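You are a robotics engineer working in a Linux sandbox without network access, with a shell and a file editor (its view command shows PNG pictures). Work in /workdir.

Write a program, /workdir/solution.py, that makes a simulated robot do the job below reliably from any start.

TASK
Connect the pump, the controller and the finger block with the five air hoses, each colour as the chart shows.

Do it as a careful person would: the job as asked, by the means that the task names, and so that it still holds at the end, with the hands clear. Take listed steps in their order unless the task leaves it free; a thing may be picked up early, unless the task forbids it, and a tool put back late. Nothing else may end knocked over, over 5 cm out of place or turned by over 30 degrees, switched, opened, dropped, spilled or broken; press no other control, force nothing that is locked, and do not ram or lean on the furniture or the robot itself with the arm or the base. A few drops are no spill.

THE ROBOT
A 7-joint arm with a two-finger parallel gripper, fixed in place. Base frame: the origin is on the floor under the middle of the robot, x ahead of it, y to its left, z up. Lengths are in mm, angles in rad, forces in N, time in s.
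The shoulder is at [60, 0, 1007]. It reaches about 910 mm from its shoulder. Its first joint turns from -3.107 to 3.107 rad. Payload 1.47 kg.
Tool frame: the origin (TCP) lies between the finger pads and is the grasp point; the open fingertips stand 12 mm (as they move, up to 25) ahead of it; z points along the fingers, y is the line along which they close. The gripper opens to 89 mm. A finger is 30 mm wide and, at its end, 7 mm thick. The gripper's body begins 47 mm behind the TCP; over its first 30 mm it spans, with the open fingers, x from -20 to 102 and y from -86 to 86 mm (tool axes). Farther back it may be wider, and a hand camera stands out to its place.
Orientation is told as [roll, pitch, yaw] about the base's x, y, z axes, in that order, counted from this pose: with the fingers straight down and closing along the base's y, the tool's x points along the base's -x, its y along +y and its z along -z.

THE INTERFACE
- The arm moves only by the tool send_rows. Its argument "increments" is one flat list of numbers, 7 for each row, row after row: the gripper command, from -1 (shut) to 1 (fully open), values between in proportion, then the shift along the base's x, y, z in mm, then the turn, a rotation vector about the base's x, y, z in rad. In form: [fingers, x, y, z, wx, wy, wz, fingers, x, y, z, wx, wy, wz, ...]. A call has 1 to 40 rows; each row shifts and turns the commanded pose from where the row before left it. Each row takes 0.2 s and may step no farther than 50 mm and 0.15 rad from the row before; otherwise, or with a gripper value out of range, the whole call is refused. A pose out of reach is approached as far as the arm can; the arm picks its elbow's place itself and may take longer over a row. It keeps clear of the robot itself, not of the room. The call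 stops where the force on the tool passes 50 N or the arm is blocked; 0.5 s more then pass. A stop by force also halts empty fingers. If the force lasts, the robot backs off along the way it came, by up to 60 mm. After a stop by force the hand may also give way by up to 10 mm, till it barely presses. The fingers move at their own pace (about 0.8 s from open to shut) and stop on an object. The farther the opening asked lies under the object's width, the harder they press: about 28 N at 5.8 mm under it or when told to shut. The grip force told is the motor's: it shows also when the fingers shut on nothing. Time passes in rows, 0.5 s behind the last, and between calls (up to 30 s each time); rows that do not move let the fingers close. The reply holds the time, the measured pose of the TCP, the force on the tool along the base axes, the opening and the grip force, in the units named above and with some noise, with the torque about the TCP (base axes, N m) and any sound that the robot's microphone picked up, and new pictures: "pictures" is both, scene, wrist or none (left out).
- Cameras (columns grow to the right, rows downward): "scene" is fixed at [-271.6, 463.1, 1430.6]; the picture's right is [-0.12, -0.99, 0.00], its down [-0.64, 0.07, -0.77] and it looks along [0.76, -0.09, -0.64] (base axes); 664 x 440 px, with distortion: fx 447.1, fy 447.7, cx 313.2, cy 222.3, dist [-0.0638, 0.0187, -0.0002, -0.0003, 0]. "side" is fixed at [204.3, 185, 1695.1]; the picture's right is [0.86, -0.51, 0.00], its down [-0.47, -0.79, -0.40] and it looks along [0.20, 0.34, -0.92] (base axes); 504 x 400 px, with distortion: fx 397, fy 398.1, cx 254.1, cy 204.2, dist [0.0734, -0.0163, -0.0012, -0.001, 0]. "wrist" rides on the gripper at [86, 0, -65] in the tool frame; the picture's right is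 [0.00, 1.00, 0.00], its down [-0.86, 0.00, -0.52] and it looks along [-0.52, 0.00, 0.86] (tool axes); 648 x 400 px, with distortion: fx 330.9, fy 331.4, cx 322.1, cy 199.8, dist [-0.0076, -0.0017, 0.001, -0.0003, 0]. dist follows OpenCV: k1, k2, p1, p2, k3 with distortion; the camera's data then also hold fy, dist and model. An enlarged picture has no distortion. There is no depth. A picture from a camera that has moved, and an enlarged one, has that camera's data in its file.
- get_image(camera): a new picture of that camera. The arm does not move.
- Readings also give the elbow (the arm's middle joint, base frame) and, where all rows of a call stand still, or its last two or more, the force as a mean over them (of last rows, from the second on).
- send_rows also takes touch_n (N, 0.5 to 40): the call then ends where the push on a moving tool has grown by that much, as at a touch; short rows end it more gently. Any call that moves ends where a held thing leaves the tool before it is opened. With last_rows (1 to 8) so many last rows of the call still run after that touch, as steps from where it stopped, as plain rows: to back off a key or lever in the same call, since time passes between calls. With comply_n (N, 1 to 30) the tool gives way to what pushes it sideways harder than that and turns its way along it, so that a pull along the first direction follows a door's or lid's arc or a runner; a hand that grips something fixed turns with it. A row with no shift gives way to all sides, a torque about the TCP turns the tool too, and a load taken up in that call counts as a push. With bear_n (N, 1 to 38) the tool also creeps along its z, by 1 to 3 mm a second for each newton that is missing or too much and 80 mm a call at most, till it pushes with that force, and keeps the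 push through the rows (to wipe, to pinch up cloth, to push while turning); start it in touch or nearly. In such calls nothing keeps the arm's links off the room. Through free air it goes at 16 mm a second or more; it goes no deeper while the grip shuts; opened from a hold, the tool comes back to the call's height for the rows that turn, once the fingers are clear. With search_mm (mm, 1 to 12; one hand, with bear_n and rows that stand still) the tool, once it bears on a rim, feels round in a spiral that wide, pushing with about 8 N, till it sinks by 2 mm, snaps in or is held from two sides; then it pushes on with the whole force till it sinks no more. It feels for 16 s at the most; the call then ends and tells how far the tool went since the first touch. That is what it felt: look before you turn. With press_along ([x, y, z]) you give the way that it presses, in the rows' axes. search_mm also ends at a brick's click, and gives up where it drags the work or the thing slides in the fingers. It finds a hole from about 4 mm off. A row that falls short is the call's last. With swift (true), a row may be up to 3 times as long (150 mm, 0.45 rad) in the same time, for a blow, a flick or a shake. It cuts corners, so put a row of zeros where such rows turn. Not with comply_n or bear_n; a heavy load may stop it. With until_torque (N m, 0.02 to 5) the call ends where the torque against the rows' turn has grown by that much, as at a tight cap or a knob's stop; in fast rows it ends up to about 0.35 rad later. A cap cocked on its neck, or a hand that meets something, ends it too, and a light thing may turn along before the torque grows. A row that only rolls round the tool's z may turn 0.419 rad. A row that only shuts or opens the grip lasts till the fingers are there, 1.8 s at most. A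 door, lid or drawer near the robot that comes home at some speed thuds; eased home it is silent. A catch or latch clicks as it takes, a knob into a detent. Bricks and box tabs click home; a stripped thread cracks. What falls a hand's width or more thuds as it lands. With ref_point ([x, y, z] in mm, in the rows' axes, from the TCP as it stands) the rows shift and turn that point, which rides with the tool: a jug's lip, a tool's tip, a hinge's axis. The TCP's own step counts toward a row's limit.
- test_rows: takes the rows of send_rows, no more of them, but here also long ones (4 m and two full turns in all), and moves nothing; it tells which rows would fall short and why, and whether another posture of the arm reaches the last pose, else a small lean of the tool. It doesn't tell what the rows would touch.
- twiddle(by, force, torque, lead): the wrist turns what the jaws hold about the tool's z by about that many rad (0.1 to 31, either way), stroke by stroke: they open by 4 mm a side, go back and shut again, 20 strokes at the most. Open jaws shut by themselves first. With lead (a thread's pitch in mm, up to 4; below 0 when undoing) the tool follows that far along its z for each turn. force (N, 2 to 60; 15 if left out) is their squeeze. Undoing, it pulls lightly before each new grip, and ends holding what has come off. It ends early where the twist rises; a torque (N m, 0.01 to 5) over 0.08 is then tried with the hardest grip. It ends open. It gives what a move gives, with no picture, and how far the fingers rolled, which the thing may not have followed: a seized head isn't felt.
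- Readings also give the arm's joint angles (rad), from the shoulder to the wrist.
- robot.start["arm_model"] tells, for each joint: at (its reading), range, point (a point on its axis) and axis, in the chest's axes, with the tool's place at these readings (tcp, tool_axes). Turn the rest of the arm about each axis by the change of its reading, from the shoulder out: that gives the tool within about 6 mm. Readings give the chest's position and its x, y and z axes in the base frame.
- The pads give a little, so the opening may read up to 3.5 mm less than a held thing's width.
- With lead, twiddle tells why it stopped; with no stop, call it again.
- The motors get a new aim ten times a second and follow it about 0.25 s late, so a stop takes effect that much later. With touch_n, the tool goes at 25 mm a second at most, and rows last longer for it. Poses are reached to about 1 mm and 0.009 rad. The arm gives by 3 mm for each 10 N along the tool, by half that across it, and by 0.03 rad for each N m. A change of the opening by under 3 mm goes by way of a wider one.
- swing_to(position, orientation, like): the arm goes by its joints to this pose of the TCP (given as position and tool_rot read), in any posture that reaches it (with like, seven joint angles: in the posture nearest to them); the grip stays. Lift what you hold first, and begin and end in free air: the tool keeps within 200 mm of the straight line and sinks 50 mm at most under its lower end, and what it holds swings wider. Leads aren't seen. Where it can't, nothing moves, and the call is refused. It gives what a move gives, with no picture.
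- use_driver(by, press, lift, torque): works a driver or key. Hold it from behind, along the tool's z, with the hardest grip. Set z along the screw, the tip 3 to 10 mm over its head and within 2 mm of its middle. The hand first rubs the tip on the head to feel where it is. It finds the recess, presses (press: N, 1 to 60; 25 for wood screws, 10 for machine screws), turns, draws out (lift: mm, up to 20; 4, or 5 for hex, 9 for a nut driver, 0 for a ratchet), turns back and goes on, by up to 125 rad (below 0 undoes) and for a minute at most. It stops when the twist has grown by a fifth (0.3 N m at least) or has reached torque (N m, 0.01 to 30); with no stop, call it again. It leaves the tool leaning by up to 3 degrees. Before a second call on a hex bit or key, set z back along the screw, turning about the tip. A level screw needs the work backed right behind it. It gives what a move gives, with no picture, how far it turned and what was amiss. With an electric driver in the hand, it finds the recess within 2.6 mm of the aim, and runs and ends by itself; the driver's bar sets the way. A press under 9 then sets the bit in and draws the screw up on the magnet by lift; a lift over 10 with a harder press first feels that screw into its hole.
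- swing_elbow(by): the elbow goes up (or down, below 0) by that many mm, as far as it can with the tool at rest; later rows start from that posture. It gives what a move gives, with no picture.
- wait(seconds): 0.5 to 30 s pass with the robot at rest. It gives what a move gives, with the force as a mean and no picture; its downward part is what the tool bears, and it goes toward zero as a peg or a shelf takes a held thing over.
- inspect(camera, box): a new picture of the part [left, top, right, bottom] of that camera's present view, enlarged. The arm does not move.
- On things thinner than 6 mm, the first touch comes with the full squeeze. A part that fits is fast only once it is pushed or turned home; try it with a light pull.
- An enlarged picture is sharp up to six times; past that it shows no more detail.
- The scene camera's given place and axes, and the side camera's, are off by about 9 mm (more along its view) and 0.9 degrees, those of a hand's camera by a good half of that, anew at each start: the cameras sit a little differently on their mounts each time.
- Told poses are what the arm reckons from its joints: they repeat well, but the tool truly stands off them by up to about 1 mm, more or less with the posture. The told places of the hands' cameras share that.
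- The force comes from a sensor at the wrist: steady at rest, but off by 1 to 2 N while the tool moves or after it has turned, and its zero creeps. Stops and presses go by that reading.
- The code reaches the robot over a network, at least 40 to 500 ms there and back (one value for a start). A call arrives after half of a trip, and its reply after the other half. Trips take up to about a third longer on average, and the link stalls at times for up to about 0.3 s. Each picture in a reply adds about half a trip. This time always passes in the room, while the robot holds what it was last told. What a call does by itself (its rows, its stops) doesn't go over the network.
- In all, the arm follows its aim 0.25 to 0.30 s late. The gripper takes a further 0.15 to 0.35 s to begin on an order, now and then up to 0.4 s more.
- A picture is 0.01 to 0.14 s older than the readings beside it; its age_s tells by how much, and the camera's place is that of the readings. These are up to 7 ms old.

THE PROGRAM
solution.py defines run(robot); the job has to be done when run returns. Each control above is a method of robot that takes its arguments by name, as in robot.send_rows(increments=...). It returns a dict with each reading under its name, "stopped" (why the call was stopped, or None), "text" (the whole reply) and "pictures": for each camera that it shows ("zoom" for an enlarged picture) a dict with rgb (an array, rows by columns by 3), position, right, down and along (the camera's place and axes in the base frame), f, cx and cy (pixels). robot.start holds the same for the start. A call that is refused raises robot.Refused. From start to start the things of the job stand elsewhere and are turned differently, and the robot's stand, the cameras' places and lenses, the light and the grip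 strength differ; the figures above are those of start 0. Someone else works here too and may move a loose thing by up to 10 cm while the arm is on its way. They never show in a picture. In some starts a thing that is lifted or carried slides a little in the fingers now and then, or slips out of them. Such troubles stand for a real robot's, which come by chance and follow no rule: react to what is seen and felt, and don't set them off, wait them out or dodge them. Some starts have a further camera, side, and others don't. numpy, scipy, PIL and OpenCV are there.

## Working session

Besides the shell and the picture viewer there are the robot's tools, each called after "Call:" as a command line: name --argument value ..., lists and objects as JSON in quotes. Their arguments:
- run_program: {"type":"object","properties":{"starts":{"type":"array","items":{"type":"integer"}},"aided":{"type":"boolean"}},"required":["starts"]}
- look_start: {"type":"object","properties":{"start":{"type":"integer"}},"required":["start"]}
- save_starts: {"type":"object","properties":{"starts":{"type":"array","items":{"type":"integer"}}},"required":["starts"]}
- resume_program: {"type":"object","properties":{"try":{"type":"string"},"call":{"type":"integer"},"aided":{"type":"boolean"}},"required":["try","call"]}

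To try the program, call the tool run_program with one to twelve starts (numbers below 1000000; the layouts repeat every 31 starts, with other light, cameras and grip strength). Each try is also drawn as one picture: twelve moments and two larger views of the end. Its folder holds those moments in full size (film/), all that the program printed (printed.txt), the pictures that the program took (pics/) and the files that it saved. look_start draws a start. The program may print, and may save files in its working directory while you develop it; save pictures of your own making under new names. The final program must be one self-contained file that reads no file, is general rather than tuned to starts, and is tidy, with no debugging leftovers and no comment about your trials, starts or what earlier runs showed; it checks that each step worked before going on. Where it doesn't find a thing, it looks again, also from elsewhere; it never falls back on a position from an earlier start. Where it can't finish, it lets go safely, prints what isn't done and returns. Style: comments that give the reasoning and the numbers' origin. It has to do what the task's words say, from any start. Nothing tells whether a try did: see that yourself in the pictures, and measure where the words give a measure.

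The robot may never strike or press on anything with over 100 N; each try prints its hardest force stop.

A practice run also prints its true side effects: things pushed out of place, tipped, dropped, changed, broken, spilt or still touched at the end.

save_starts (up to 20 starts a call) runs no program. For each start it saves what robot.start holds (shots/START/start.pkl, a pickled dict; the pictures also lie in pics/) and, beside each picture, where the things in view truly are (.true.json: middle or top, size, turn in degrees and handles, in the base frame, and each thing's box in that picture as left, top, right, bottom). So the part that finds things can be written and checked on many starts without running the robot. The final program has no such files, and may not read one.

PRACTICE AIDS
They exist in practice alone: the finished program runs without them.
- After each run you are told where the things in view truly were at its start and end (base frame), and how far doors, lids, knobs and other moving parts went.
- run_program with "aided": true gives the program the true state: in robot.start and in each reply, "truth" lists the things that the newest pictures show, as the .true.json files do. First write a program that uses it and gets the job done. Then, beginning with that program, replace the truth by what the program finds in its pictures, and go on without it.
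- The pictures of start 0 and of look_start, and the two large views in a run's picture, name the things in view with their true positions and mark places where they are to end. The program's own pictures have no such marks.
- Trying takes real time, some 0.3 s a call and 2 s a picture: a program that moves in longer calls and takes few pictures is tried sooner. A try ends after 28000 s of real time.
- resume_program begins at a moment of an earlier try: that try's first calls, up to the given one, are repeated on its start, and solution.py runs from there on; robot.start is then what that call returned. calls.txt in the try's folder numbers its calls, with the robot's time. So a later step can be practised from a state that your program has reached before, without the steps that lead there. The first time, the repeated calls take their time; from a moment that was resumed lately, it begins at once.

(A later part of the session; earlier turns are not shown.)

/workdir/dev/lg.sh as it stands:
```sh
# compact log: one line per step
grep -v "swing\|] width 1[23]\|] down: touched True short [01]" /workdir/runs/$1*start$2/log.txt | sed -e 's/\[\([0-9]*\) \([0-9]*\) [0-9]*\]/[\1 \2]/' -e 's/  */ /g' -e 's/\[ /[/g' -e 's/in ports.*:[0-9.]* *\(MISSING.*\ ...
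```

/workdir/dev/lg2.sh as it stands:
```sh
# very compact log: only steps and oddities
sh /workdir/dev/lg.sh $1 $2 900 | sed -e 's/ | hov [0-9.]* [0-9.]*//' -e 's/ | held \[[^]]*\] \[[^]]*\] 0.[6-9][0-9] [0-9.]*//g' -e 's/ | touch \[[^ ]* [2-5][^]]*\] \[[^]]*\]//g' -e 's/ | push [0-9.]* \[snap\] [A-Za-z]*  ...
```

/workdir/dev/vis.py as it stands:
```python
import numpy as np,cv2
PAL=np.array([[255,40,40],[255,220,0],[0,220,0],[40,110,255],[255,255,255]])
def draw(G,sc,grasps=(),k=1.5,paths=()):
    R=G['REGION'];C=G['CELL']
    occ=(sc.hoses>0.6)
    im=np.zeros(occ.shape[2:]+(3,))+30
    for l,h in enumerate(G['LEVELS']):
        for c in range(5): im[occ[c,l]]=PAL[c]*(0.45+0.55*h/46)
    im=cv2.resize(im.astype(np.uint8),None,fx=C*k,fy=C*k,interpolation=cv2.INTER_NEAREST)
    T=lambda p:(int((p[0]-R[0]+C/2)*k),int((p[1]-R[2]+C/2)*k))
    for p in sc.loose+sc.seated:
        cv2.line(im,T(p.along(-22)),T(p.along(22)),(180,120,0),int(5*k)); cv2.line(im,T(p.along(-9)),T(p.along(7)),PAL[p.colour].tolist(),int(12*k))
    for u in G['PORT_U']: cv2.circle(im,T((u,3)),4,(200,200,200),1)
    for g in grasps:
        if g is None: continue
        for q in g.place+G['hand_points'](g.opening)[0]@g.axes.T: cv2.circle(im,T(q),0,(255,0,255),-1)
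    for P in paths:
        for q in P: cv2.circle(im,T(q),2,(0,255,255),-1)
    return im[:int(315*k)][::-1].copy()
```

```bash
cd /workdir && sh dev/lg2.sh 016 95 | head -80; wc -l dev/src/*.py; ls
```

```text
[14 32] == white 357 -> A OK
[33 78] == white 303 -> 3 OK
[54 132] r165,-99,-21°:0.10 r121,-83,-20°:0.13 g271,-85,-2°:0.11 g225,-83,-3°:0.10 b491,-56,7°:0.10 b445,-61,6°:0.10 y30,-100,7°:0.11 y-16,-103,7°:0.10
[54 132] == park green 271 -> [350. -85. 6.] -0.0
[69 172] == green 223 -> 2 OK
[87 218] == blue 445 -> 1 OK
[107 266] == blue 482 -> B OK
[127 312] == green 382 -> C OK
[147 356] r121,-84,-20°:0.10 r165,-99,-21°:0.13 y-16,-103,7°:0.10 y30,-101,7°:0.11
[147 356] == park red 165 -> [140. -124. 6.] -0.0
[164 403] == yellow 30 -> V OK
[182 447] == yellow -28 -> VAC OK
[202 488] == red 121 -> AIR OK
[221 530] r169,-95,-42°:0.95
[221 530] == red 169 -> P | push 6.3 [] True | push 7.3 [] True | slid -0.06700482846975107 7.094126360162999
[248 586] r145,-56,-29°:0.37
[248 586] == red 145 -> P OK | ports MISSING 1 | end
  307 dev/src/a_base.py
  106 dev/src/b_ports.py
   56 dev/src/c_chart.py
  221 dev/src/d_plugs.py
  345 dev/src/e_grasp.py
   66 dev/src/f_hand.py
  387 dev/src/g_job.py
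   54 dev/src/y_dev.py
 1542 total
dev
pics
runs
shots
solution.py
start0
```

```bash
cd /workdir && cat dev/src/g_job.py
```

```text
# ---------------------------------------------------------------- the job

CARRY_H = 80.0     # a carried plug's axis: the fingertips then pass 20 mm over the seated plugs
HOVER_H = 100.0    # the fingertips are then 25 mm over the seated plugs
AWKWARD = 1.0      # a grasp that costs more has a hose in its way
STAND_OFF = 22.0   # a nozzle this far from its port leaves the port's ring in full view


class Job:
    def __init__(self, robot):
        self.arm = Arm(robot)
        self.calibration = self.bench = self.chart = None
        self.clicked = set()    # ports whose plugs clicked in and stood a pull
        self.failed = []        # grasps that did not work
        self.moves = collections.Counter()    # of each colour: how often its plugs were moved aside since the last click

    # -------- moving and looking in the bench frame

    def in_base(self, place, axes):
        return self.bench.to_base(place), self.bench.axes @ axes

    def tool(self):
        """The tool's measured place and axes in the bench frame."""
        return self.bench.from_base(self.arm.place), self.bench.axes.T @ self.arm.axes

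    def move(self, place, axes, via=(), **options):
        return self.arm.move(*self.in_base(place, axes), via=[self.in_base(*pose) for pose in via], **options)

    def shift(self, by, **options):
        return self.arm.move(self.arm.aim + self.bench.axes @ np.asarray(by, float), **options)

    def look_down(self, u, f):
        """A picture of the bench round (u, f) from 290 mm up, with the hand turned a little if that saves a swing."""
        arm, end = self.arm, np.sign(self.arm.joints[6])
        poses = [arm.camera_pose(self.bench.to_base([u, f, 290]) - 105 * heading_vector(yaw), yaw, 0.2)
                 for yaw in self.bench.heading + end * np.array([0, 0.15, 0.3, 0.45])]
        pose = next((pose for pose in poses if arm.kinematics.posture(pose, end)[0] < 140), poses[0])
        arm.travel(pose, opening=FULL_OPEN, rest=1, picture=True)
        return arm.shot()

    def sights(self, shots):
        """Sort pictures by colour, after learning from the ports in them how the arm errs in these postures."""
        for shot in shots:
            self.calibration.add(shot, 12)
        self.calibration.fit()
        self.bench = self.calibration.bench
        self.arm.correct(self.calibration.errors)
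        return [Sight(shot.view(self.arm.errors), self.bench) for shot in shots]

    # -------- finding the boxes and reading the chart

    def find_bench(self):
        """Sweep the hand camera over the bench till the row of ports shows, then measure it from five sides."""
        arm = self.arm
        for reach, azimuth in itertools.product((310, 220, 400), np.radians([45, 5, 25, 65, 85, -20, -45])):
            eye = arm.kinematics.shoulder + reach * heading_vector(azimuth) + 80 * UP
            arm.travel(arm.camera_pose(eye, azimuth - 0.15, -0.1), opening=FULL_OPEN, rest=1, picture=True)
            rough = find_row(arm.shot().told)
            if rough is None:
                continue
            arm.free_height = rough.origin[2] + 200    # the soft fingers are 180 mm high
            self.calibration, good = Calibration(rough), 0
            # Turning the hand between the pictures tells the camera's seat apart from the ports' places.
            for eye, yaw, pitch, roll in (((100, -230, 230), 0.0, -0.3, 0.0), ((60, -170, 200), -0.55, 0.0, 0.0),
                                          ((250, -190, 220), -0.15, 0.0, 0.3), ((400, -170, 200), -0.35, -0.05, 0.0),
                                          ((300, -220, 200), -0.45, -0.45, 0.0)):
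                arm.travel(arm.camera_pose(rough.to_base(eye), rough.heading + yaw, pitch, roll), rest=2, picture=True)
                good += self.calibration.add(arm.shot(), 25) >= 3
            if good >= 4:
                self.calibration.fit()
                if self.calibration.miss < 2:
                    self.bench = self.calibration.bench
                    return
        raise GiveUp("the row of ports was not found")

    def find_chart(self):
        """The chart stands behind the controller."""
        for u, f, height, pitch in ((290, -230, 330, -0.9), (230, -230, 330, -0.95), (350, -200, 300, -1.0),
                                    (290, -150, 340, -0.8), (150, -230, 330, -0.9)):
            self.arm.travel(self.arm.camera_pose(self.bench.to_base([u, f, height]), self.bench.heading - 0.1, pitch),
                            rest=1, picture=True)
            self.chart = read_chart(self.arm.shot().told)
            if self.chart:
                return
        raise GiveUp("the chart could not be read")

    def survey(self, again=0):
        """Look along the whole row; when looking again, from other places. Gives the scene and the filled ports."""
        stops = np.linspace(-10, 490, 4) if not again else np.linspace(-120, 540, 6) + 25 * (again % 3 - 1)
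        if self.tool()[0][0] > stops.mean():
            stops = stops[::-1]
        sights = self.sights([self.look_down(u, (-100, -150, -70)[again % 3]) for u in stops])
        depths = {port: depth_in_port(sights, self.chart[port], port) for port in range(10)}
        depths = {port: depth for port, depth in depths.items() if depth is not None}
        return Scene(sights, self.chart, depths), depths

    # -------- gripping and letting go

    def port_pose(self, port, depth):
        """The tool's pose for a plug held as planned, with its nozzle so deep in a port."""
        lying = Grasp(np.array([PORT_U[port], depth - NOZZLE[1], BARREL[2]]), plug_axes(0.0), LEAN, GRIP_AT, 0, 22)
        return lying.place + (PORT_H - BARREL[2]) * UP, lying.axes

    def route(self, grasp, onward):
        """The poses over a grasp, at it and onward, in the base frame."""
        poses = (np.r_[grasp.place[:2], HOVER_H], grasp.axes), (grasp.place, grasp.axes), *onward
        return [self.in_base(*pose) for pose in poses]

    def in_reach(self, grasps, onward):
        """The first of the grasps from which the wrist can turn on to the onward poses, if it is not much worse."""
        return next((grasp for grasp in grasps if grasp.cost < grasps[0].cost + 0.7
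                     and self.arm.kinematics.best_end(self.route(grasp, onward), self.arm.joints)), None)

    def hover(self, grasp, onward):
        """Go over a grasp, in a posture that also reaches the onward poses. Gives the view from there, or None."""
        over = np.r_[grasp.place[:2], HOVER_H]
        if self.arm.prepare(self.route(grasp, onward)) and self.move(
                over, grasp.axes, via=[(over + 40 * UP, grasp.axes)], opening=grasp.opening, rest=2, picture=True):
            return self.sights([self.arm.shot()])[0]
        log("no hover")
        return None

    def grip(self, grasp, width):
        """Go down from over a grasp and shut the fingers. True if they hold a thing of this width."""
        if not self.move(grasp.place + 10 * UP, grasp.axes, step=5, touch_n=8):
            log("blocked on the way down", self.tool()[0].round(1))
            return False
        # Feel for the bench: that sets the fingertips' height better than the pictures do.
        touched = not self.move(grasp.place - 3.5 * (grasp.tip_height < 2) * UP, grasp.axes, step=1.2, touch_n=3)
        short = self.tool()[0][2] - grasp.place[2]
        log("down: touched", touched, "short %.1f bite %.1f" % (short, grasp.bite), (self.tool()[0] - grasp.place).round(1))
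        if touched and short > max(grasp.bite - 1.5, 1.5):    # they stand on something
            return False
        if touched:
            self.shift((0.8 + 0.1 * max(grasp.opening - 26, 0)) * UP)    # fingers grow longer as they shut
        self.arm.move(opening=0, rest=2)
        log("width", self.arm.width)
        return abs(self.arm.width - width + 0.3) < 1.3

    def pick(self, plug, grasp, onward):
        """Grip a plug by its barrel, if it still lies where it was seen."""
        sight = self.hover(grasp, onward)
        if sight:
            seen = fit_plug(plug, [sight], [sight.layers(plug.colour)], height_known=True)
            log("hover", (seen.middle - plug.middle).round(1), round(seen.heading - plug.heading, 2), "score %.2f %.2f" % (plug.score, seen.score))
            if (seen.score > 0 and np.linalg.norm(seen.middle - plug.middle) < 4
                    and abs(wrap(seen.heading - plug.heading)) < 0.15 and self.grip(grasp, 2 * BARREL[2])):
                return True
        self.failed.append(grasp)
        self.withdraw(grasp.opening)
        return False

    def carry(self, place, axes):
        """Lift the held plug over the others, turn it clear of the boxes, and take it to a pose."""
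        here, here_axes = self.tool()
        height = self.port_pose(0, 0)[0][2] + CARRY_H - PORT_H
        clear = np.array([here[0], min(here[1], -55), height])
        over = np.r_[place[:2], height], axes
        return self.move(place, axes, via=[(np.r_[here[:2], height], here_axes), (clear, axes), over, over], step=25, rest=3)

    def lay_down(self, spot):
        """Lay the held plug on the bench."""
        pose = Grasp(spot.middle, spot.axes, LEAN, GRIP_AT, 0, 22)
        self.carry(pose.place + 45 * UP, pose.axes)
        self.shift((pose.place[2] + 1.5 - self.tool()[0][2]) * UP, step=3, touch_n=3)
        self.withdraw(22)

    def withdraw(self, opening):
        """Open a little, and rise straight up till the fingertips are over everything."""
        if self.arm.opening != opening:
            self.arm.move(opening=opening, rest=1)
        self.shift(max(125 - self.tool()[0][2], 0) * UP, step=20)

    def holding(self):
        return abs(self.arm.width - 2 * BARREL[2]) < 2

    # -------- plugging in

    def settle(self, place, axes):
        """Go to a pose, and take out what the joints' friction leaves of the way across the port."""
        self.move(place, axes, rest=2)
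        for _ in range(2):
            miss = (place - self.tool()[0]) * [1, 0, 1]
            if np.linalg.norm(miss) < 0.5:
                break
            self.shift(0.8 * miss, rest=2)

    def depth(self, tip):
        """How deep a point of the tool's frame stands in the boxes."""
        place, axes = self.tool()
        return (place + axes @ tip)[1]

    def push_home(self, tip):
        """Push the held plug on till it clicks and bottoms, then try it with a light pull."""
        arm = self.arm
        arm.heard = ""
        for force in (13, 18, 24):    # the catch takes about 10 N, and the arm gives 0.4 mm for each N
            self.shift([0, SEATED_DEPTH + 1 + 0.4 * force - self.depth(tip), 0], step=1.5, touch_n=force)
            log("push: depth %.1f" % self.depth(tip), (self.bench.axes.T @ arm.force).round(1), arm.heard.split(), bool(arm.reply["stopped"]))
            if "snap" in arm.heard or not self.holding():
                break
        home = self.depth(tip)
        if not self.holding() or ("snap" not in arm.heard and home < SEATED_DEPTH - 1.5):
            return False
        # Friction alone holds a plug against 4 N, so without a click the pull has to be firmer.
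        place, axes = self.tool()
        self.move(place - [0, 2.0 if "snap" in arm.heard else 4.5, 0], axes, step=1.2, rest=3)
        log("pull %.1f N, back %.1f" % (arm.force @ self.bench.axes[:, 1], home - self.depth(tip)))
        fast = home - self.depth(tip) < 1.5
        self.move(*self.tool())
        return fast

    def plug_in(self, port, held, held_axes):
        """Put the held plug into a port. held and held_axes are its expected pose in the tool frame."""
        # After a miss, aim a little aside; the height is what the picture tells least well.
        for aside in ((0, 0, 0), (0, 0, 1.5), (0, 0, -1.5), (1.3, 0, 0), (-1.3, 0, 0)):
            if not self.holding():
                return False
            place, axes = self.tool()
            view = self.arm.zoom(self.bench.to_base(place + axes @ held + [0, 4, 3]), 3.2)
            view = view.seen_from(self.bench.origin, self.bench.axes)
            middle, plug, match = find_held_plug(view, place + axes @ held, axes @ held_axes)
            mouth, port_match = find_port(view, port)
            log("held", (plug.T @ (middle - place - axes @ held)).round(2), (plug.T @ turn_between(axes @ held_axes, plug)).round(3),
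                "%.2f" % match, "port", (mouth - [PORT_U[port], 0, PORT_H]).round(2), "%.2f" % port_match)
            keep("zoom", view=view, held=place + axes @ held, axes=axes @ held_axes, port=port, tool=(place, axes))
            held, held_axes = axes.T @ (middle - place), axes.T @ plug
            tip = held + NOZZLE[1] * held_axes[:, 0]
            level = np.arcsin(-held_axes[2, 0])    # the lean at which the plug is level
            upright = plug_axes(0.0) @ tool_axes(0, np.clip(level, MOST_LEAN, LEAST_LEAN), 0)
            fingers_short = (upright @ (tip - [-15, 0, FINGER_REACH]))[1] - SEATED_DEPTH
            if match < 0.45 or fingers_short < 0.5 or not MOST_LEAN - 0.05 < level < LEAST_LEAN + 0.08:
                log("slid", level, fingers_short)
                return False    # it has slid too far in the fingers
            if port_match < 0.5:
                mouth = np.array([PORT_U[port], 0, PORT_H])
            goal = mouth + aside - upright @ tip
            self.settle(goal - [0, 3.5, 0], upright)
            off = (self.tool()[0] + self.tool()[1] @ tip - mouth).round(1)
            self.shift([0, 9, 0], step=0.9, touch_n=5)
            log("aligned", off, "level %.2f" % level, "touch", (self.tool()[0] + self.tool()[1] @ tip - mouth).round(1), (self.bench.axes.T @ self.arm.force).round(1))
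            if self.depth(tip) > 1.5 and self.push_home(tip):
                return True
            if not self.move(goal - [0, STAND_OFF, 0], upright, step=4, touch_n=15):
                return False    # it sticks in the port, where the next survey finds it
            self.arm.move(rest=2)
        return False

    # -------- the steps to choose from

    def connect(self, scene, plug, grasps, port):
        """Pick a plug up and put it into a port."""
        log("== %s %.0f -> %s" % (COLOURS[plug.colour], plug.middle[0], PORT_NAMES[port]))
        onward = [self.port_pose(port, -STAND_OFF), self.port_pose(port, SEATED_DEPTH)]
        grasp = self.in_reach(grasps, onward)
        if not grasp:    # in front of its port its hose will point it the right way
            return self.park(scene, plug, grasps, near=np.array([PORT_U[port], -50, 0]))
        if not self.pick(plug, grasp, onward):
            return
        place, axes = self.tool()
        held = axes.T @ (plug.middle - place) * [1, 0, 1]
        if self.carry(*onward[0]) and self.plug_in(port, held, tool_axes(0, LEAN, 0).T):
            self.clicked.add(port)
            self.moves.clear()
        elif self.holding() and self.depth(held) < -NOZZLE[1] - 5:
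            return self.lay_down(parking_place(scene, plug, self.chart, (), near=self.tool()[0]))
        self.withdraw(22)

    def press_in(self, port, depth):
        """Grip a plug that sits in its port but has not been heard to click, and push it home."""
        log("== press in", PORT_NAMES[port], depth)
        depth = min(depth, SEATED_DEPTH)
        grasp = Grasp(np.array([PORT_U[port], depth - NOZZLE[1], PORT_H]), plug_axes(0.0), LEAN, GRIP_AT - 2, 0, 22)
        if self.hover(grasp, []) and self.grip(grasp, 2 * BARREL[2]):
            if self.push_home(grasp.axes.T @ (grasp.target + [0, NOZZLE[1], 0] - grasp.place)):
                self.clicked.add(port)
        self.withdraw(22)

    def park(self, scene, plug, grasps, coming=(), near=None):
        """Move a plug to where it will be easier to get at, turned towards the boxes as far as the wrist allows."""
        for heading in np.array([0, 0.3, 0.6, 1.0]) * plug.heading:
            spot = parking_place(scene, plug, self.chart, coming, heading, near)
            pose = Grasp(spot.middle, spot.axes, LEAN, GRIP_AT, 0, 22)
            onward = [(pose.place, pose.axes), (np.r_[pose.place[:2], HOVER_H], pose.axes)]
            grasp = self.in_reach(grasps, onward)
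            if grasp:
                break
        log("== park %s %.0f ->" % (COLOURS[plug.colour], plug.middle[0]), spot.middle.round(), round(heading, 2))
        self.moves[plug.colour] += 1
        if self.pick(plug, grasp or grasps[0], onward):
            self.lay_down(spot)

    def drag(self, scene, plugs, coming=(), worth=np.inf):
        """Draw one of these plugs clear by its hose. False if there is no way that costs less than it is worth."""
        # Where one drag has not been enough, the next is longer.
        drags = [(best_drag(scene, plug, self.chart, coming, self.failed, min(30 * self.moves[plug.colour], 100)), plug.colour)
                 for plug in plugs]
        drags = [(*drag, colour) for drag, colour in drags if drag and drag[0] < worth]
        if not drags:
            return False
        cost, grasp, shift, colour = min(drags, key=lambda drag: drag[0])
        log("== drag %s by" % COLOURS[colour], shift.round(), "at", grasp.target.round(), "cost %.2f" % cost)
        sight = self.hover(grasp, [(grasp.place + shift, grasp.axes)])
        stretch = grasp.target + np.outer(np.linspace(-8, 8, 5), grasp.axes[:, 0] * [1, 1, 0])
        if sight and sight.view.sample(sight.colours, stretch)[:, colour].mean() > 0.3 and self.grip(grasp, 2 * HOSE_RADIUS):
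            self.moves[colour] += 1
            self.shift(DRAG_LIFT * UP, step=8)
            self.shift(shift, step=3.5, touch_n=5)
            self.shift((5 - DRAG_LIFT - grasp.tip_height) * UP, step=3, touch_n=3)
        else:
            self.failed.append(grasp)
        self.withdraw(13)
        return True

    def act(self, scene):
        """Do the one thing that brings the job on best."""
        grasps = {plug: barrel_grasps(scene, plug, self.failed) for plug in scene.loose}
        costs = {plug: found[0].cost if found else np.inf for plug, found in grasps.items()}
        log(" ".join("%s%.0f,%.0f,%.0f°%s:%.2f" % (COLOURS[p.colour][0], *p.middle[:2], np.degrees(p.heading), "^%.0f" % p.middle[2] if p.middle[2] > 9 else "", g) for p, g in costs.items()))
        keep("draw", scene=scene, grasps=[g[0] for g in grasps.values() if g])

        # Free the plugs that no other step would free, before more hoses come to lie over them.
        stuck = [plug for plug in scene.loose if costs[plug] > AWKWARD
                 and (costs[plug] == np.inf or any(covering(plug, port) > 0.3 for port in self.clicked))
                 and not any(crowds(other, plug) and costs[other] <= AWKWARD for other in scene.loose)]
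        if self.drag(scene, stuck, worth=1.3):
            return
        plug, port = plan_order(scene, self.chart, self.clicked,
                                [min(costs[plug], 5) + 0.3 * max(self.moves[plug.colour] - 1, 0) for plug in scene.loose])
        if costs[plug] > AWKWARD and self.drag(scene, [plug]) or not grasps[plug]:
            return
        for other in scene.loose:
            if other is not plug and covering(other, port) > 0.6 and self.moves[other.colour] < 2:
                if costs[other] <= AWKWARD:
                    return self.park(scene, other, grasps[other], [port])
                if not crowds(plug, other) and self.drag(scene, [other], [port], worth=2.0):
                    return
        self.connect(scene, plug, grasps[plug], port)

    def work(self):
        """Look, do one step, and look again, till all ten plugs have clicked and show in their ports."""
        self.find_bench()
        self.find_chart()
        keep("cal", bench=self.bench, seen=self.calibration.seen, chart=self.chart)
        fruitless = 0    # looks since the last plug went in
        for _ in range(80):
            scene, depths = self.survey(fruitless)
            missing = 10 - len(scene.loose) - len(depths)
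            log("in ports", " ".join("%s:%.1f" % (PORT_NAMES[p], d) for p, d in depths.items()), "MISSING %d" % missing if missing else "")
            keep("scene", scene=scene, missing=missing, errors=self.arm.errors)
            if not missing:
                self.clicked &= set(depths)
            done, unsure = len(self.clicked), [port for port in depths if port not in self.clicked]
            if unsure:
                self.press_in(unsure[0], depths[unsure[0]])
            elif len(depths) == 10:
                return
            elif not missing:
                self.act(scene)
            elif fruitless:    # a look from other places has not found it either
                unseen = {self.chart[port] for port in self.clicked - set(depths)}
                lost = [end for end in scene.lost_ends() if end.colour not in unseen]
                # What lies loose may be what hides it, so go on with that in between.
                if (fruitless % 2 == 0 or not self.drag(scene, lost)) and scene.loose:
                    self.act(scene)
            fruitless = 0 if len(self.clicked) > done else fruitless + 1
            if fruitless > 15:
                break
        raise GiveUp("no way was found to get the remaining plugs in")

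    def clear_hand(self):
        """Let go of whatever is held, and rise over the boxes."""
        if self.bench is not None:
            self.withdraw(max(self.arm.opening, 22))
            self.shift(max(220 - self.tool()[0][2], 0) * UP)


def run(robot):
    job = Job(robot)
    try:
        job.work()
        print("All ten plugs are in their ports.")
    except (GiveUp, robot.Refused) as reason:
        print("Not done: %s. Not connected:" % reason, *(PORT_NAMES[port] for port in range(10) if port not in job.clicked))
    job.clear_hand()
```

```bash
cd /workdir && cat dev/src/a_base.py dev/src/y_dev.py
```

```text
import collections
import functools
import itertools

import cv2
import numpy as np
from scipy.ndimage import gaussian_filter
from scipy.optimize import least_squares
from scipy.signal import find_peaks
from scipy.spatial.transform import Rotation

UP = np.array([0.0, 0.0, 1.0])

# The three boxes are screwed down side by side, with their ports in one row.
# Distances along the row, from the pump's AIR port, triangulated from pictures.
PORT_NAMES = ["AIR", "VAC", "P", "V", "1", "2", "3", "A", "B", "C"]
PORT_U = np.array([0.0, 44, 139, 181, 231, 273, 315, 405, 447, 489])
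PORT_H = 45.0          # height of the ports over the bench
BOX_H = 90.0           # height of the boxes
BENCH_END = 550.0      # the bench ends just past the finger block
FULL_OPEN = 88.8


class GiveUp(Exception):
    """The job cannot go on."""


# ---------------------------------------------------------------- geometry

def unit(v):
    return v / np.linalg.norm(v, axis=-1, keepdims=True)


def heading_vector(heading, rise=0.0):
    return np.array([np.cos(heading) * np.cos(rise), np.sin(heading) * np.cos(rise), np.sin(rise)])


def wrap(angle):
    return (angle + np.pi) % (2 * np.pi) - np.pi


def tool_axes(roll, pitch, yaw):
    return Rotation.from_euler("xyz", [roll, pitch, yaw]).as_matrix() @ np.diag([-1.0, 1, -1])


def turn_between(start, end):
    return Rotation.from_matrix(end @ start.T).as_rotvec()


class View:
    """A picture with its camera's place and axes (columns: right, down, along)."""

    def __init__(self, picture):
        self.rgb = np.asarray(picture["rgb"])
        self.place = np.array(picture["position"], float)
        told = np.array([picture[k] for k in ("right", "down", "along")], float).T
        self.axes = Rotation.from_matrix(told).as_matrix()
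        self.focal = np.array([picture["f"], picture.get("fy", picture["f"])], float)
        self.centre = np.array([picture["cx"], picture["cy"]], float)
        self.dist = np.array(picture.get("dist", np.zeros(5)), float)

    def changed(self, place, axes):
        view = View.__new__(View)
        view.__dict__.update(self.__dict__, place=place, axes=axes)
        return view

    def seen_from(self, origin, axes):
        """The same view, told in another frame."""
        return self.changed(axes.T @ (self.place - origin), axes.T @ self.axes)

    def project(self, points):
        local = (np.asarray(points) - self.place) @ self.axes
        depth = np.maximum(local[..., 2], 1.0)
        x, y = np.clip(local[..., 0] / depth, -2, 2), np.clip(local[..., 1] / depth, -2, 2)
        k1, k2, p1, p2, k3 = self.dist
        r2 = x * x + y * y
        radial = 1 + r2 * (k1 + r2 * (k2 + r2 * k3))
        bent = np.stack([x * radial + 2 * p1 * x * y + p2 * (r2 + 2 * x * x),
                         y * radial + 2 * p2 * x * y + p1 * (r2 + 2 * y * y)], -1)
        return bent * self.focal + self.centre

    def shows(self, points):
        pixels = self.project(points)
        return ((pixels >= 0) & (pixels <= np.array(self.rgb.shape[1::-1]) - 1)).all(-1)

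    def rays(self, pixels):
        matrix = np.array([[self.focal[0], 0, self.centre[0]], [0, self.focal[1], self.centre[1]], [0, 0, 1]])
        flat = cv2.undistortPoints(np.array(pixels, float).reshape(-1, 1, 2), matrix, self.dist)[:, 0]
        return unit(np.c_[flat, np.ones(len(flat))] @ self.axes.T)

    def on_level(self, pixels, height):
        rays = self.rays(pixels)
        return self.place + rays * (height - self.place[2]) / np.minimum(rays[:, 2:], -1e-3)

    def sample(self, image, points, outside=0.0):
        """Values of an image of this view's size where the points show."""
        pixels = self.project(points).astype(np.float32)
        shape = pixels.shape[:-1]
        flat = pixels.reshape(-1, 2)
        width = 1024    # remap takes fewer than 32768 rows and columns
        padded = np.resize(flat, (-(-len(flat) // width) * width, 2)).reshape(-1, width, 2)
        values = cv2.remap(image, padded, None, cv2.INTER_LINEAR,
                           borderMode=cv2.BORDER_CONSTANT, borderValue=[outside] * 4)
        return values.reshape(-1, *image.shape[2:])[:len(flat)].reshape(*shape, *image.shape[2:])


# ---------------------------------------------------------------- the arm

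class Kinematics:
    """The arm's joints, to choose postures that keep clear of the joint limits.

    With the camera on the robot's side of the hand, the last joint works near one of its ends
    (+-175 degrees), and it cannot change ends with a hose in the hand. Swinging the elbow aside,
    as the robot does by itself at a limit, wins up to 45 degrees.
    """

    def __init__(self, start):
        model = start["arm_model"]
        chest, chest_axes = np.array(start["chest position"]), np.array(start["chest axes"]).T
        self.at, self.range = np.array(model["at"]), np.array(model["range"])
        self.points = chest + np.array(model["point"]) @ chest_axes.T
        self.shoulder = self.points[0]
        self.axes = unit(np.array(model["axis"]) @ chest_axes.T)
        self.tcp = chest + chest_axes @ model["tcp"]
        self.tool = Rotation.from_matrix(chest_axes @ np.array(model["tool_axes"]).T).as_matrix()

    def forward(self, joints):
        """The tool's place and axes, the Jacobian (decimetres and radians), and the elbow's place."""
        turn, shift, points, axes = np.eye(3), np.zeros(3), [], []
        steps = Rotation.from_rotvec(self.axes * (joints - self.at)[:, None]).as_matrix()
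        for point, axis, step in zip(self.points, self.axes, steps):
            points.append(turn @ point + shift)
            axes.append(turn @ axis)
            shift, turn = shift + turn @ (point - step @ point), turn @ step
        tcp = turn @ self.tcp + shift
        return tcp, turn @ self.tool, np.c_[np.cross(axes, tcp - np.array(points)) / 100, axes].T, points[3]

    def solve(self, place, axes, joints):
        """The joint angles next to these that reach a pose, or None."""
        for _ in range(30):
            tcp, tool, jacobian, _ = self.forward(joints)
            error = np.r_[(place - tcp) / 100, turn_between(tool, axes)]
            if np.linalg.norm(error) < 2e-3:
                return joints
            step = jacobian.T @ np.linalg.solve(jacobian @ jacobian.T + 1e-3 * np.eye(6), error)
            joints = joints + step / max(1, np.abs(step).max() / 0.4)
        return None

    def azimuth(self, place):
        return np.arctan2(*(place - self.shoulder)[1::-1])

    def posture(self, pose, end):
        """How far at least the elbow swings aside for a pose with the last joint near one end, and the joint angles."""
        azimuth = self.azimuth(pose[0])
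        joints = np.array([azimuth, 0.5, 0, 1.9, 0, 0.7, end * np.pi])
        for _ in range(30):
            joints = self.solve(*pose, joints)
            if joints is None:
                break
            _, _, jacobian, elbow = self.forward(joints)
            aside = abs((elbow - self.shoulder) @ heading_vector(azimuth + np.pi / 2))
            if aside > 255:    # 60 degrees; more wins next to nothing
                break
            if np.minimum(joints - self.range[:, 0], self.range[:, 1] - joints).min() > 0.05:
                return aside, joints
            swing = np.linalg.svd(jacobian)[2][-1]    # the motion that leaves the tool where it is
            joints = joints - 0.15 * end * np.sign(swing[6]) * swing
        return np.inf, None

    def best_end(self, poses, now):
        """The end from which all the poses are reached most easily, the present one if it does well enough, or None."""
        strain = {end: max(self.posture(pose, end)[0] for pose in poses) + 150 * (end * now[6] < 0) for end in (-1, 1)}
        end = min(strain, key=strain.get)
        return end if strain[end] < np.inf else None


class Shot:
    """A picture of the hand camera, with its place as told and with how that depends on the robot's errors.

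    The errors are a shift and a turn of the camera on its mount, and an offset of each joint's reading.
    """

    def __init__(self, picture, tcp, jacobian):
        self.told = view = View(picture)
        lever = np.cross(jacobian[3:].T, view.place - tcp).T
        self.shifts = np.c_[view.axes, np.zeros((3, 3)), 100 * jacobian[:3] + lever]
        self.turns = np.c_[np.zeros((3, 3)), view.axes, jacobian[3:]]

    def view(self, errors):
        return self.told.changed(self.told.place + self.shifts @ errors,
                                 Rotation.from_rotvec(self.turns @ errors).as_matrix() @ self.told.axes)


class Arm:
    """Moves to absolute poses in the base frame and keeps the last readings, corrected for the known errors."""

    def __init__(self, robot):
        self.robot = robot
        self.kinematics = Kinematics(robot.start)
        self.opening = FULL_OPEN
        self.heard = ""
        self.free_height = -np.inf    # over this the hand may spin round
        self.errors = np.zeros(13)    # see Shot
        self.aim, self.aim_axes = np.array(robot.start["position"], float), tool_axes(*robot.start["tool_rot"])
        self.shift_error, self.turn_error = np.zeros(3), np.eye(3)
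        self.read(robot.start)
        self.camera = self.shot().told.seen_from(self.place, self.axes)    # in the tool frame

    def read(self, reply):
        self.reply = reply
        self.joints = np.array(reply["joint angles"], float)
        self.jacobian = self.kinematics.forward(self.joints)[2]
        self.force = np.array(reply.get("mean force", reply["force"]), float)
        self.width = reply["width"]
        self.heard += " " + str(reply.get("heard", ""))
        self.correct(self.errors)

    def correct(self, errors):
        """Work out where the tool, and the robot's aim for it, truly are."""
        off = self.jacobian @ errors[6:]
        shift, turn = 100 * off[:3], Rotation.from_rotvec(off[3:]).as_matrix()
        self.place, self.axes = self.reply["position"] + shift, turn @ tool_axes(*self.reply["tool_rot"])
        self.aim, self.aim_axes = self.aim + shift - self.shift_error, turn @ self.turn_error.T @ self.aim_axes
        self.errors, self.shift_error, self.turn_error = errors, shift, turn

    def move(self, place=None, axes=None, opening=None, step=45.0, rest=0, via=(), picture=False, **options):
        """Go in straight lines through the poses in via to a pose. True if the arm got there."""
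        if opening is not None:
            self.opening = opening
        grip = float(np.clip(2 * self.opening / FULL_OPEN - 1, -1, 1))
        goal = (self.aim if place is None else np.array(place, float), self.aim_axes if axes is None else axes)
        rows, start = [], self.aim
        for place, axes in (*via, goal):
            change = np.r_[place - self.aim, turn_between(self.aim_axes, axes)]
            count = int(max(np.linalg.norm(change[:3]) / step, np.linalg.norm(change[3:]) / 0.14)) + 1
            rows += [[grip, *(change / count).tolist()]] * count
            self.aim, self.aim_axes = place, axes
        rows += [[grip] + [0.0] * 6] * rest
        for first in range(0, len(rows), 40):
            shown = "wrist" if picture and first + 40 >= len(rows) else "none"
            self.read(self.robot.send_rows(increments=sum(rows[first:first + 40], []), pictures=shown, **options))
            if self.reply["stopped"]:
                break
        if self.reply["stopped"] and "touch_n" in options and not via:
            # After a touch the robot's aim stays on the line, as far along as the tool got.
            line = unit(self.aim - start)
            self.aim = start + line * (line @ (self.place - start))
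        strayed = (np.linalg.norm(self.place - self.aim) > (10 if "touch_n" in options else 4)
                   or np.linalg.norm(turn_between(self.axes, self.aim_axes)) > 0.06)
        if strayed or (self.reply["stopped"] and "touch_n" not in options):
            self.aim, self.aim_axes = self.place, self.axes
        return not (self.reply["stopped"] or strayed)

    def swing(self, pose, end):
        """Go by the joints to over a pose. The hand spins and sways on the way, so both ends are high up."""
        place = np.r_[pose[0][:2], max(pose[0][2], self.free_height)]
        turned = [Rotation.from_euler("z", end * turn).as_matrix() @ pose[1] for turn in (0, 0.25, 0.5, 0.75)]
        postures = [(*self.kinematics.posture((place, axes), end), axes) for axes in turned]
        _, joints, axes = next((posture for posture in postures if posture[0] < 150), postures[-1])
        if self.aim[2] < self.free_height - 5:
            self.move(np.r_[self.aim[:2], self.free_height])
        if joints is None or self.place[2] < self.free_height - 20:
            return False
        angles = Rotation.from_matrix(axes @ np.diag([-1.0, 1, -1])).as_euler("xyz")
        try:
            self.read(self.robot.swing_to(position=place.tolist(), orientation=angles.tolist(), like=joints.tolist()))
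        except self.robot.Refused:
            return False
        self.aim, self.aim_axes = ((self.place, self.axes) if self.reply["stopped"]
                                   else (place + self.shift_error, self.turn_error @ axes))
        return not self.reply["stopped"]

    def prepare(self, poses):
        """Take a posture that reaches all these poses, by a swing to the first if need be. False if there is none."""
        end = self.kinematics.best_end(poses, self.joints)
        if end is None:
            return False
        # Close to the robot the first and third joints can wind up against each other.
        wound = abs(self.joints[0] - self.kinematics.azimuth(self.place)) > 1.6
        return (end * self.joints[6] > 0 and not wound) or self.swing(poses[0], end)

    def travel(self, pose, **options):
        """Go through free air to a pose, or as near as the arm gets."""
        self.prepare([pose])
        self.move(*pose, **options)

    def shot(self):
        """The hand camera's picture of the last reply, or a new one."""
        pictures = self.reply.get("pictures") or {}
        if "wrist" not in pictures:
            pictures = self.robot.get_image(camera="wrist")["pictures"]
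        return Shot(pictures["wrist"], self.place, self.jacobian)

    def zoom(self, point, times):
        """An enlarged view of the hand camera around a point in the base frame."""
        size = np.array(self.camera.rgb.shape[1::-1])
        half = size / times / 2
        pixel = self.camera.project(self.axes.T @ (point - self.place) - self.camera.axes @ self.errors[:3])
        middle = np.clip(pixel, half, size - half)
        box = [int(round(x)) for x in (*(middle - half), *(middle + half))]
        picture = self.robot.inspect(camera="wrist", box=box)["pictures"]["zoom"]
        return Shot(picture, self.place, self.jacobian).view(self.errors)

    def camera_pose(self, eye, yaw, pitch, roll=0.0):
        """The tool's pose that puts the hand camera at eye."""
        axes = tool_axes(roll, pitch, yaw)
        return eye - axes @ self.camera.place, axes


import sys, os, pickle, time
sys.path.insert(0, '/workdir/dev')
import vis
np.set_printoptions(suppress=True, linewidth=200, legacy='1.25') if int(np.__version__[0]) > 1 else np.set_printoptions(suppress=True, linewidth=200)
_n = [0]; _calls = [0, 0.0]; _t0 = time.time(); _scenes = []
def log(*a):
    with open('log.txt', 'a') as f: print('[%d %.0f %.0f]' % (_calls[0], _calls[1], time.time() - _t0), *a, file=f)
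def _plain(v):
    if isinstance(v, (View, Bench, Plug, Grasp)): return dict(v.__dict__)
    return v
def keep(name, **k):
    _n[0] += 1
    if name == 'draw' or name == 'scene' and k['missing']:
        sc = k['scene']
        _scenes.append(vis.draw(globals(), sc, k.get('grasps', ()), 0.85, k.get('paths', ())))
        cv2.putText(_scenes[-1], str(_calls[0]), (3, 20), 0, .6, (255, 0, 255), 1)
        from mont import mont
        mont(_scenes, 3, 'scenes.png')
    if name == 'draw': return
    if name == 'scene': k = dict(views=[s.view.__dict__ for s in k['scene'].sights], call=_calls[0], errors=k['errors'])
    pickle.dump({a: _plain(v) for a, v in k.items()}, open('%s%03d.pkl' % (name, _calls[0]), 'wb'))
class _Cap(Exception): pass
class _Robot:
    def __init__(s, r): s._r = r; s.start = r.start; s.Refused = r.Refused
    def __getattr__(s, name):
        def call(**k):
            _calls[0] += 1
            if os.path.exists('/workdir/dev/stop') or time.time() - _t0 > float(open('/workdir/dev/cap.txt').read()): raise _Cap()
            r = getattr(s._r, name)(**k)
            _calls[1] = r.get('time', _calls[1])
            if name == 'swing_to': log('swing', np.round(k['like'], 2))
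            with open('replies.txt', 'a') as f:
                print(_calls[0], name, len(k.get('increments', [])) // 7, {a: v for a, v in k.items() if a != 'increments'}, [r.get(a) for a in ('time', 'position', 'tool_rot', 'force', 'width', 'joint angles', 'heard', 'stopped')], file=f)
            if r.get('stopped') and 'as much as was asked' not in r['stopped']: log('STOP', r['stopped'])
            [log('TEXT', l[:200]) for l in r.get('text', '').split('\n') if 'short' in l or 'reach' in l]
            if r.get('heard') and r['heard'] != 'snap': log('HEARD', r['heard'])
            return r
        return call
_run = run
def run(robot):
    if robot.start.get('time', 0) > 1:
        import glob
        src = open('/workdir/dev/resume.txt').read().strip()
        c = pickle.load(open(sorted(glob.glob('/workdir/' + src + '/cal*.pkl'))[0], 'rb'))
        init = Job.__init__
        def init2(self, r):
            init(self, r); self.bench = Bench(c['bench']['origin'], c['bench']['heading']); self.calibration = Calibration(self.bench); self.calibration.seen = c['seen']; self.sights([]); self.arm.free_height = self.bench.origin[2] + 200; self.chart = c['chart']; self.clicked = set(eval(open('/workdir/dev/clicked.txt').read()))
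        Job.__init__ = init2; Job.find_bench = Job.find_chart = lambda s: None
        if os.path.exists('/workdir/dev/hook.py'): exec(open('/workdir/dev/hook.py').read(), globals())
    try: _run(_Robot(robot))
    except _Cap: print('dev cap')
    log('end')
```

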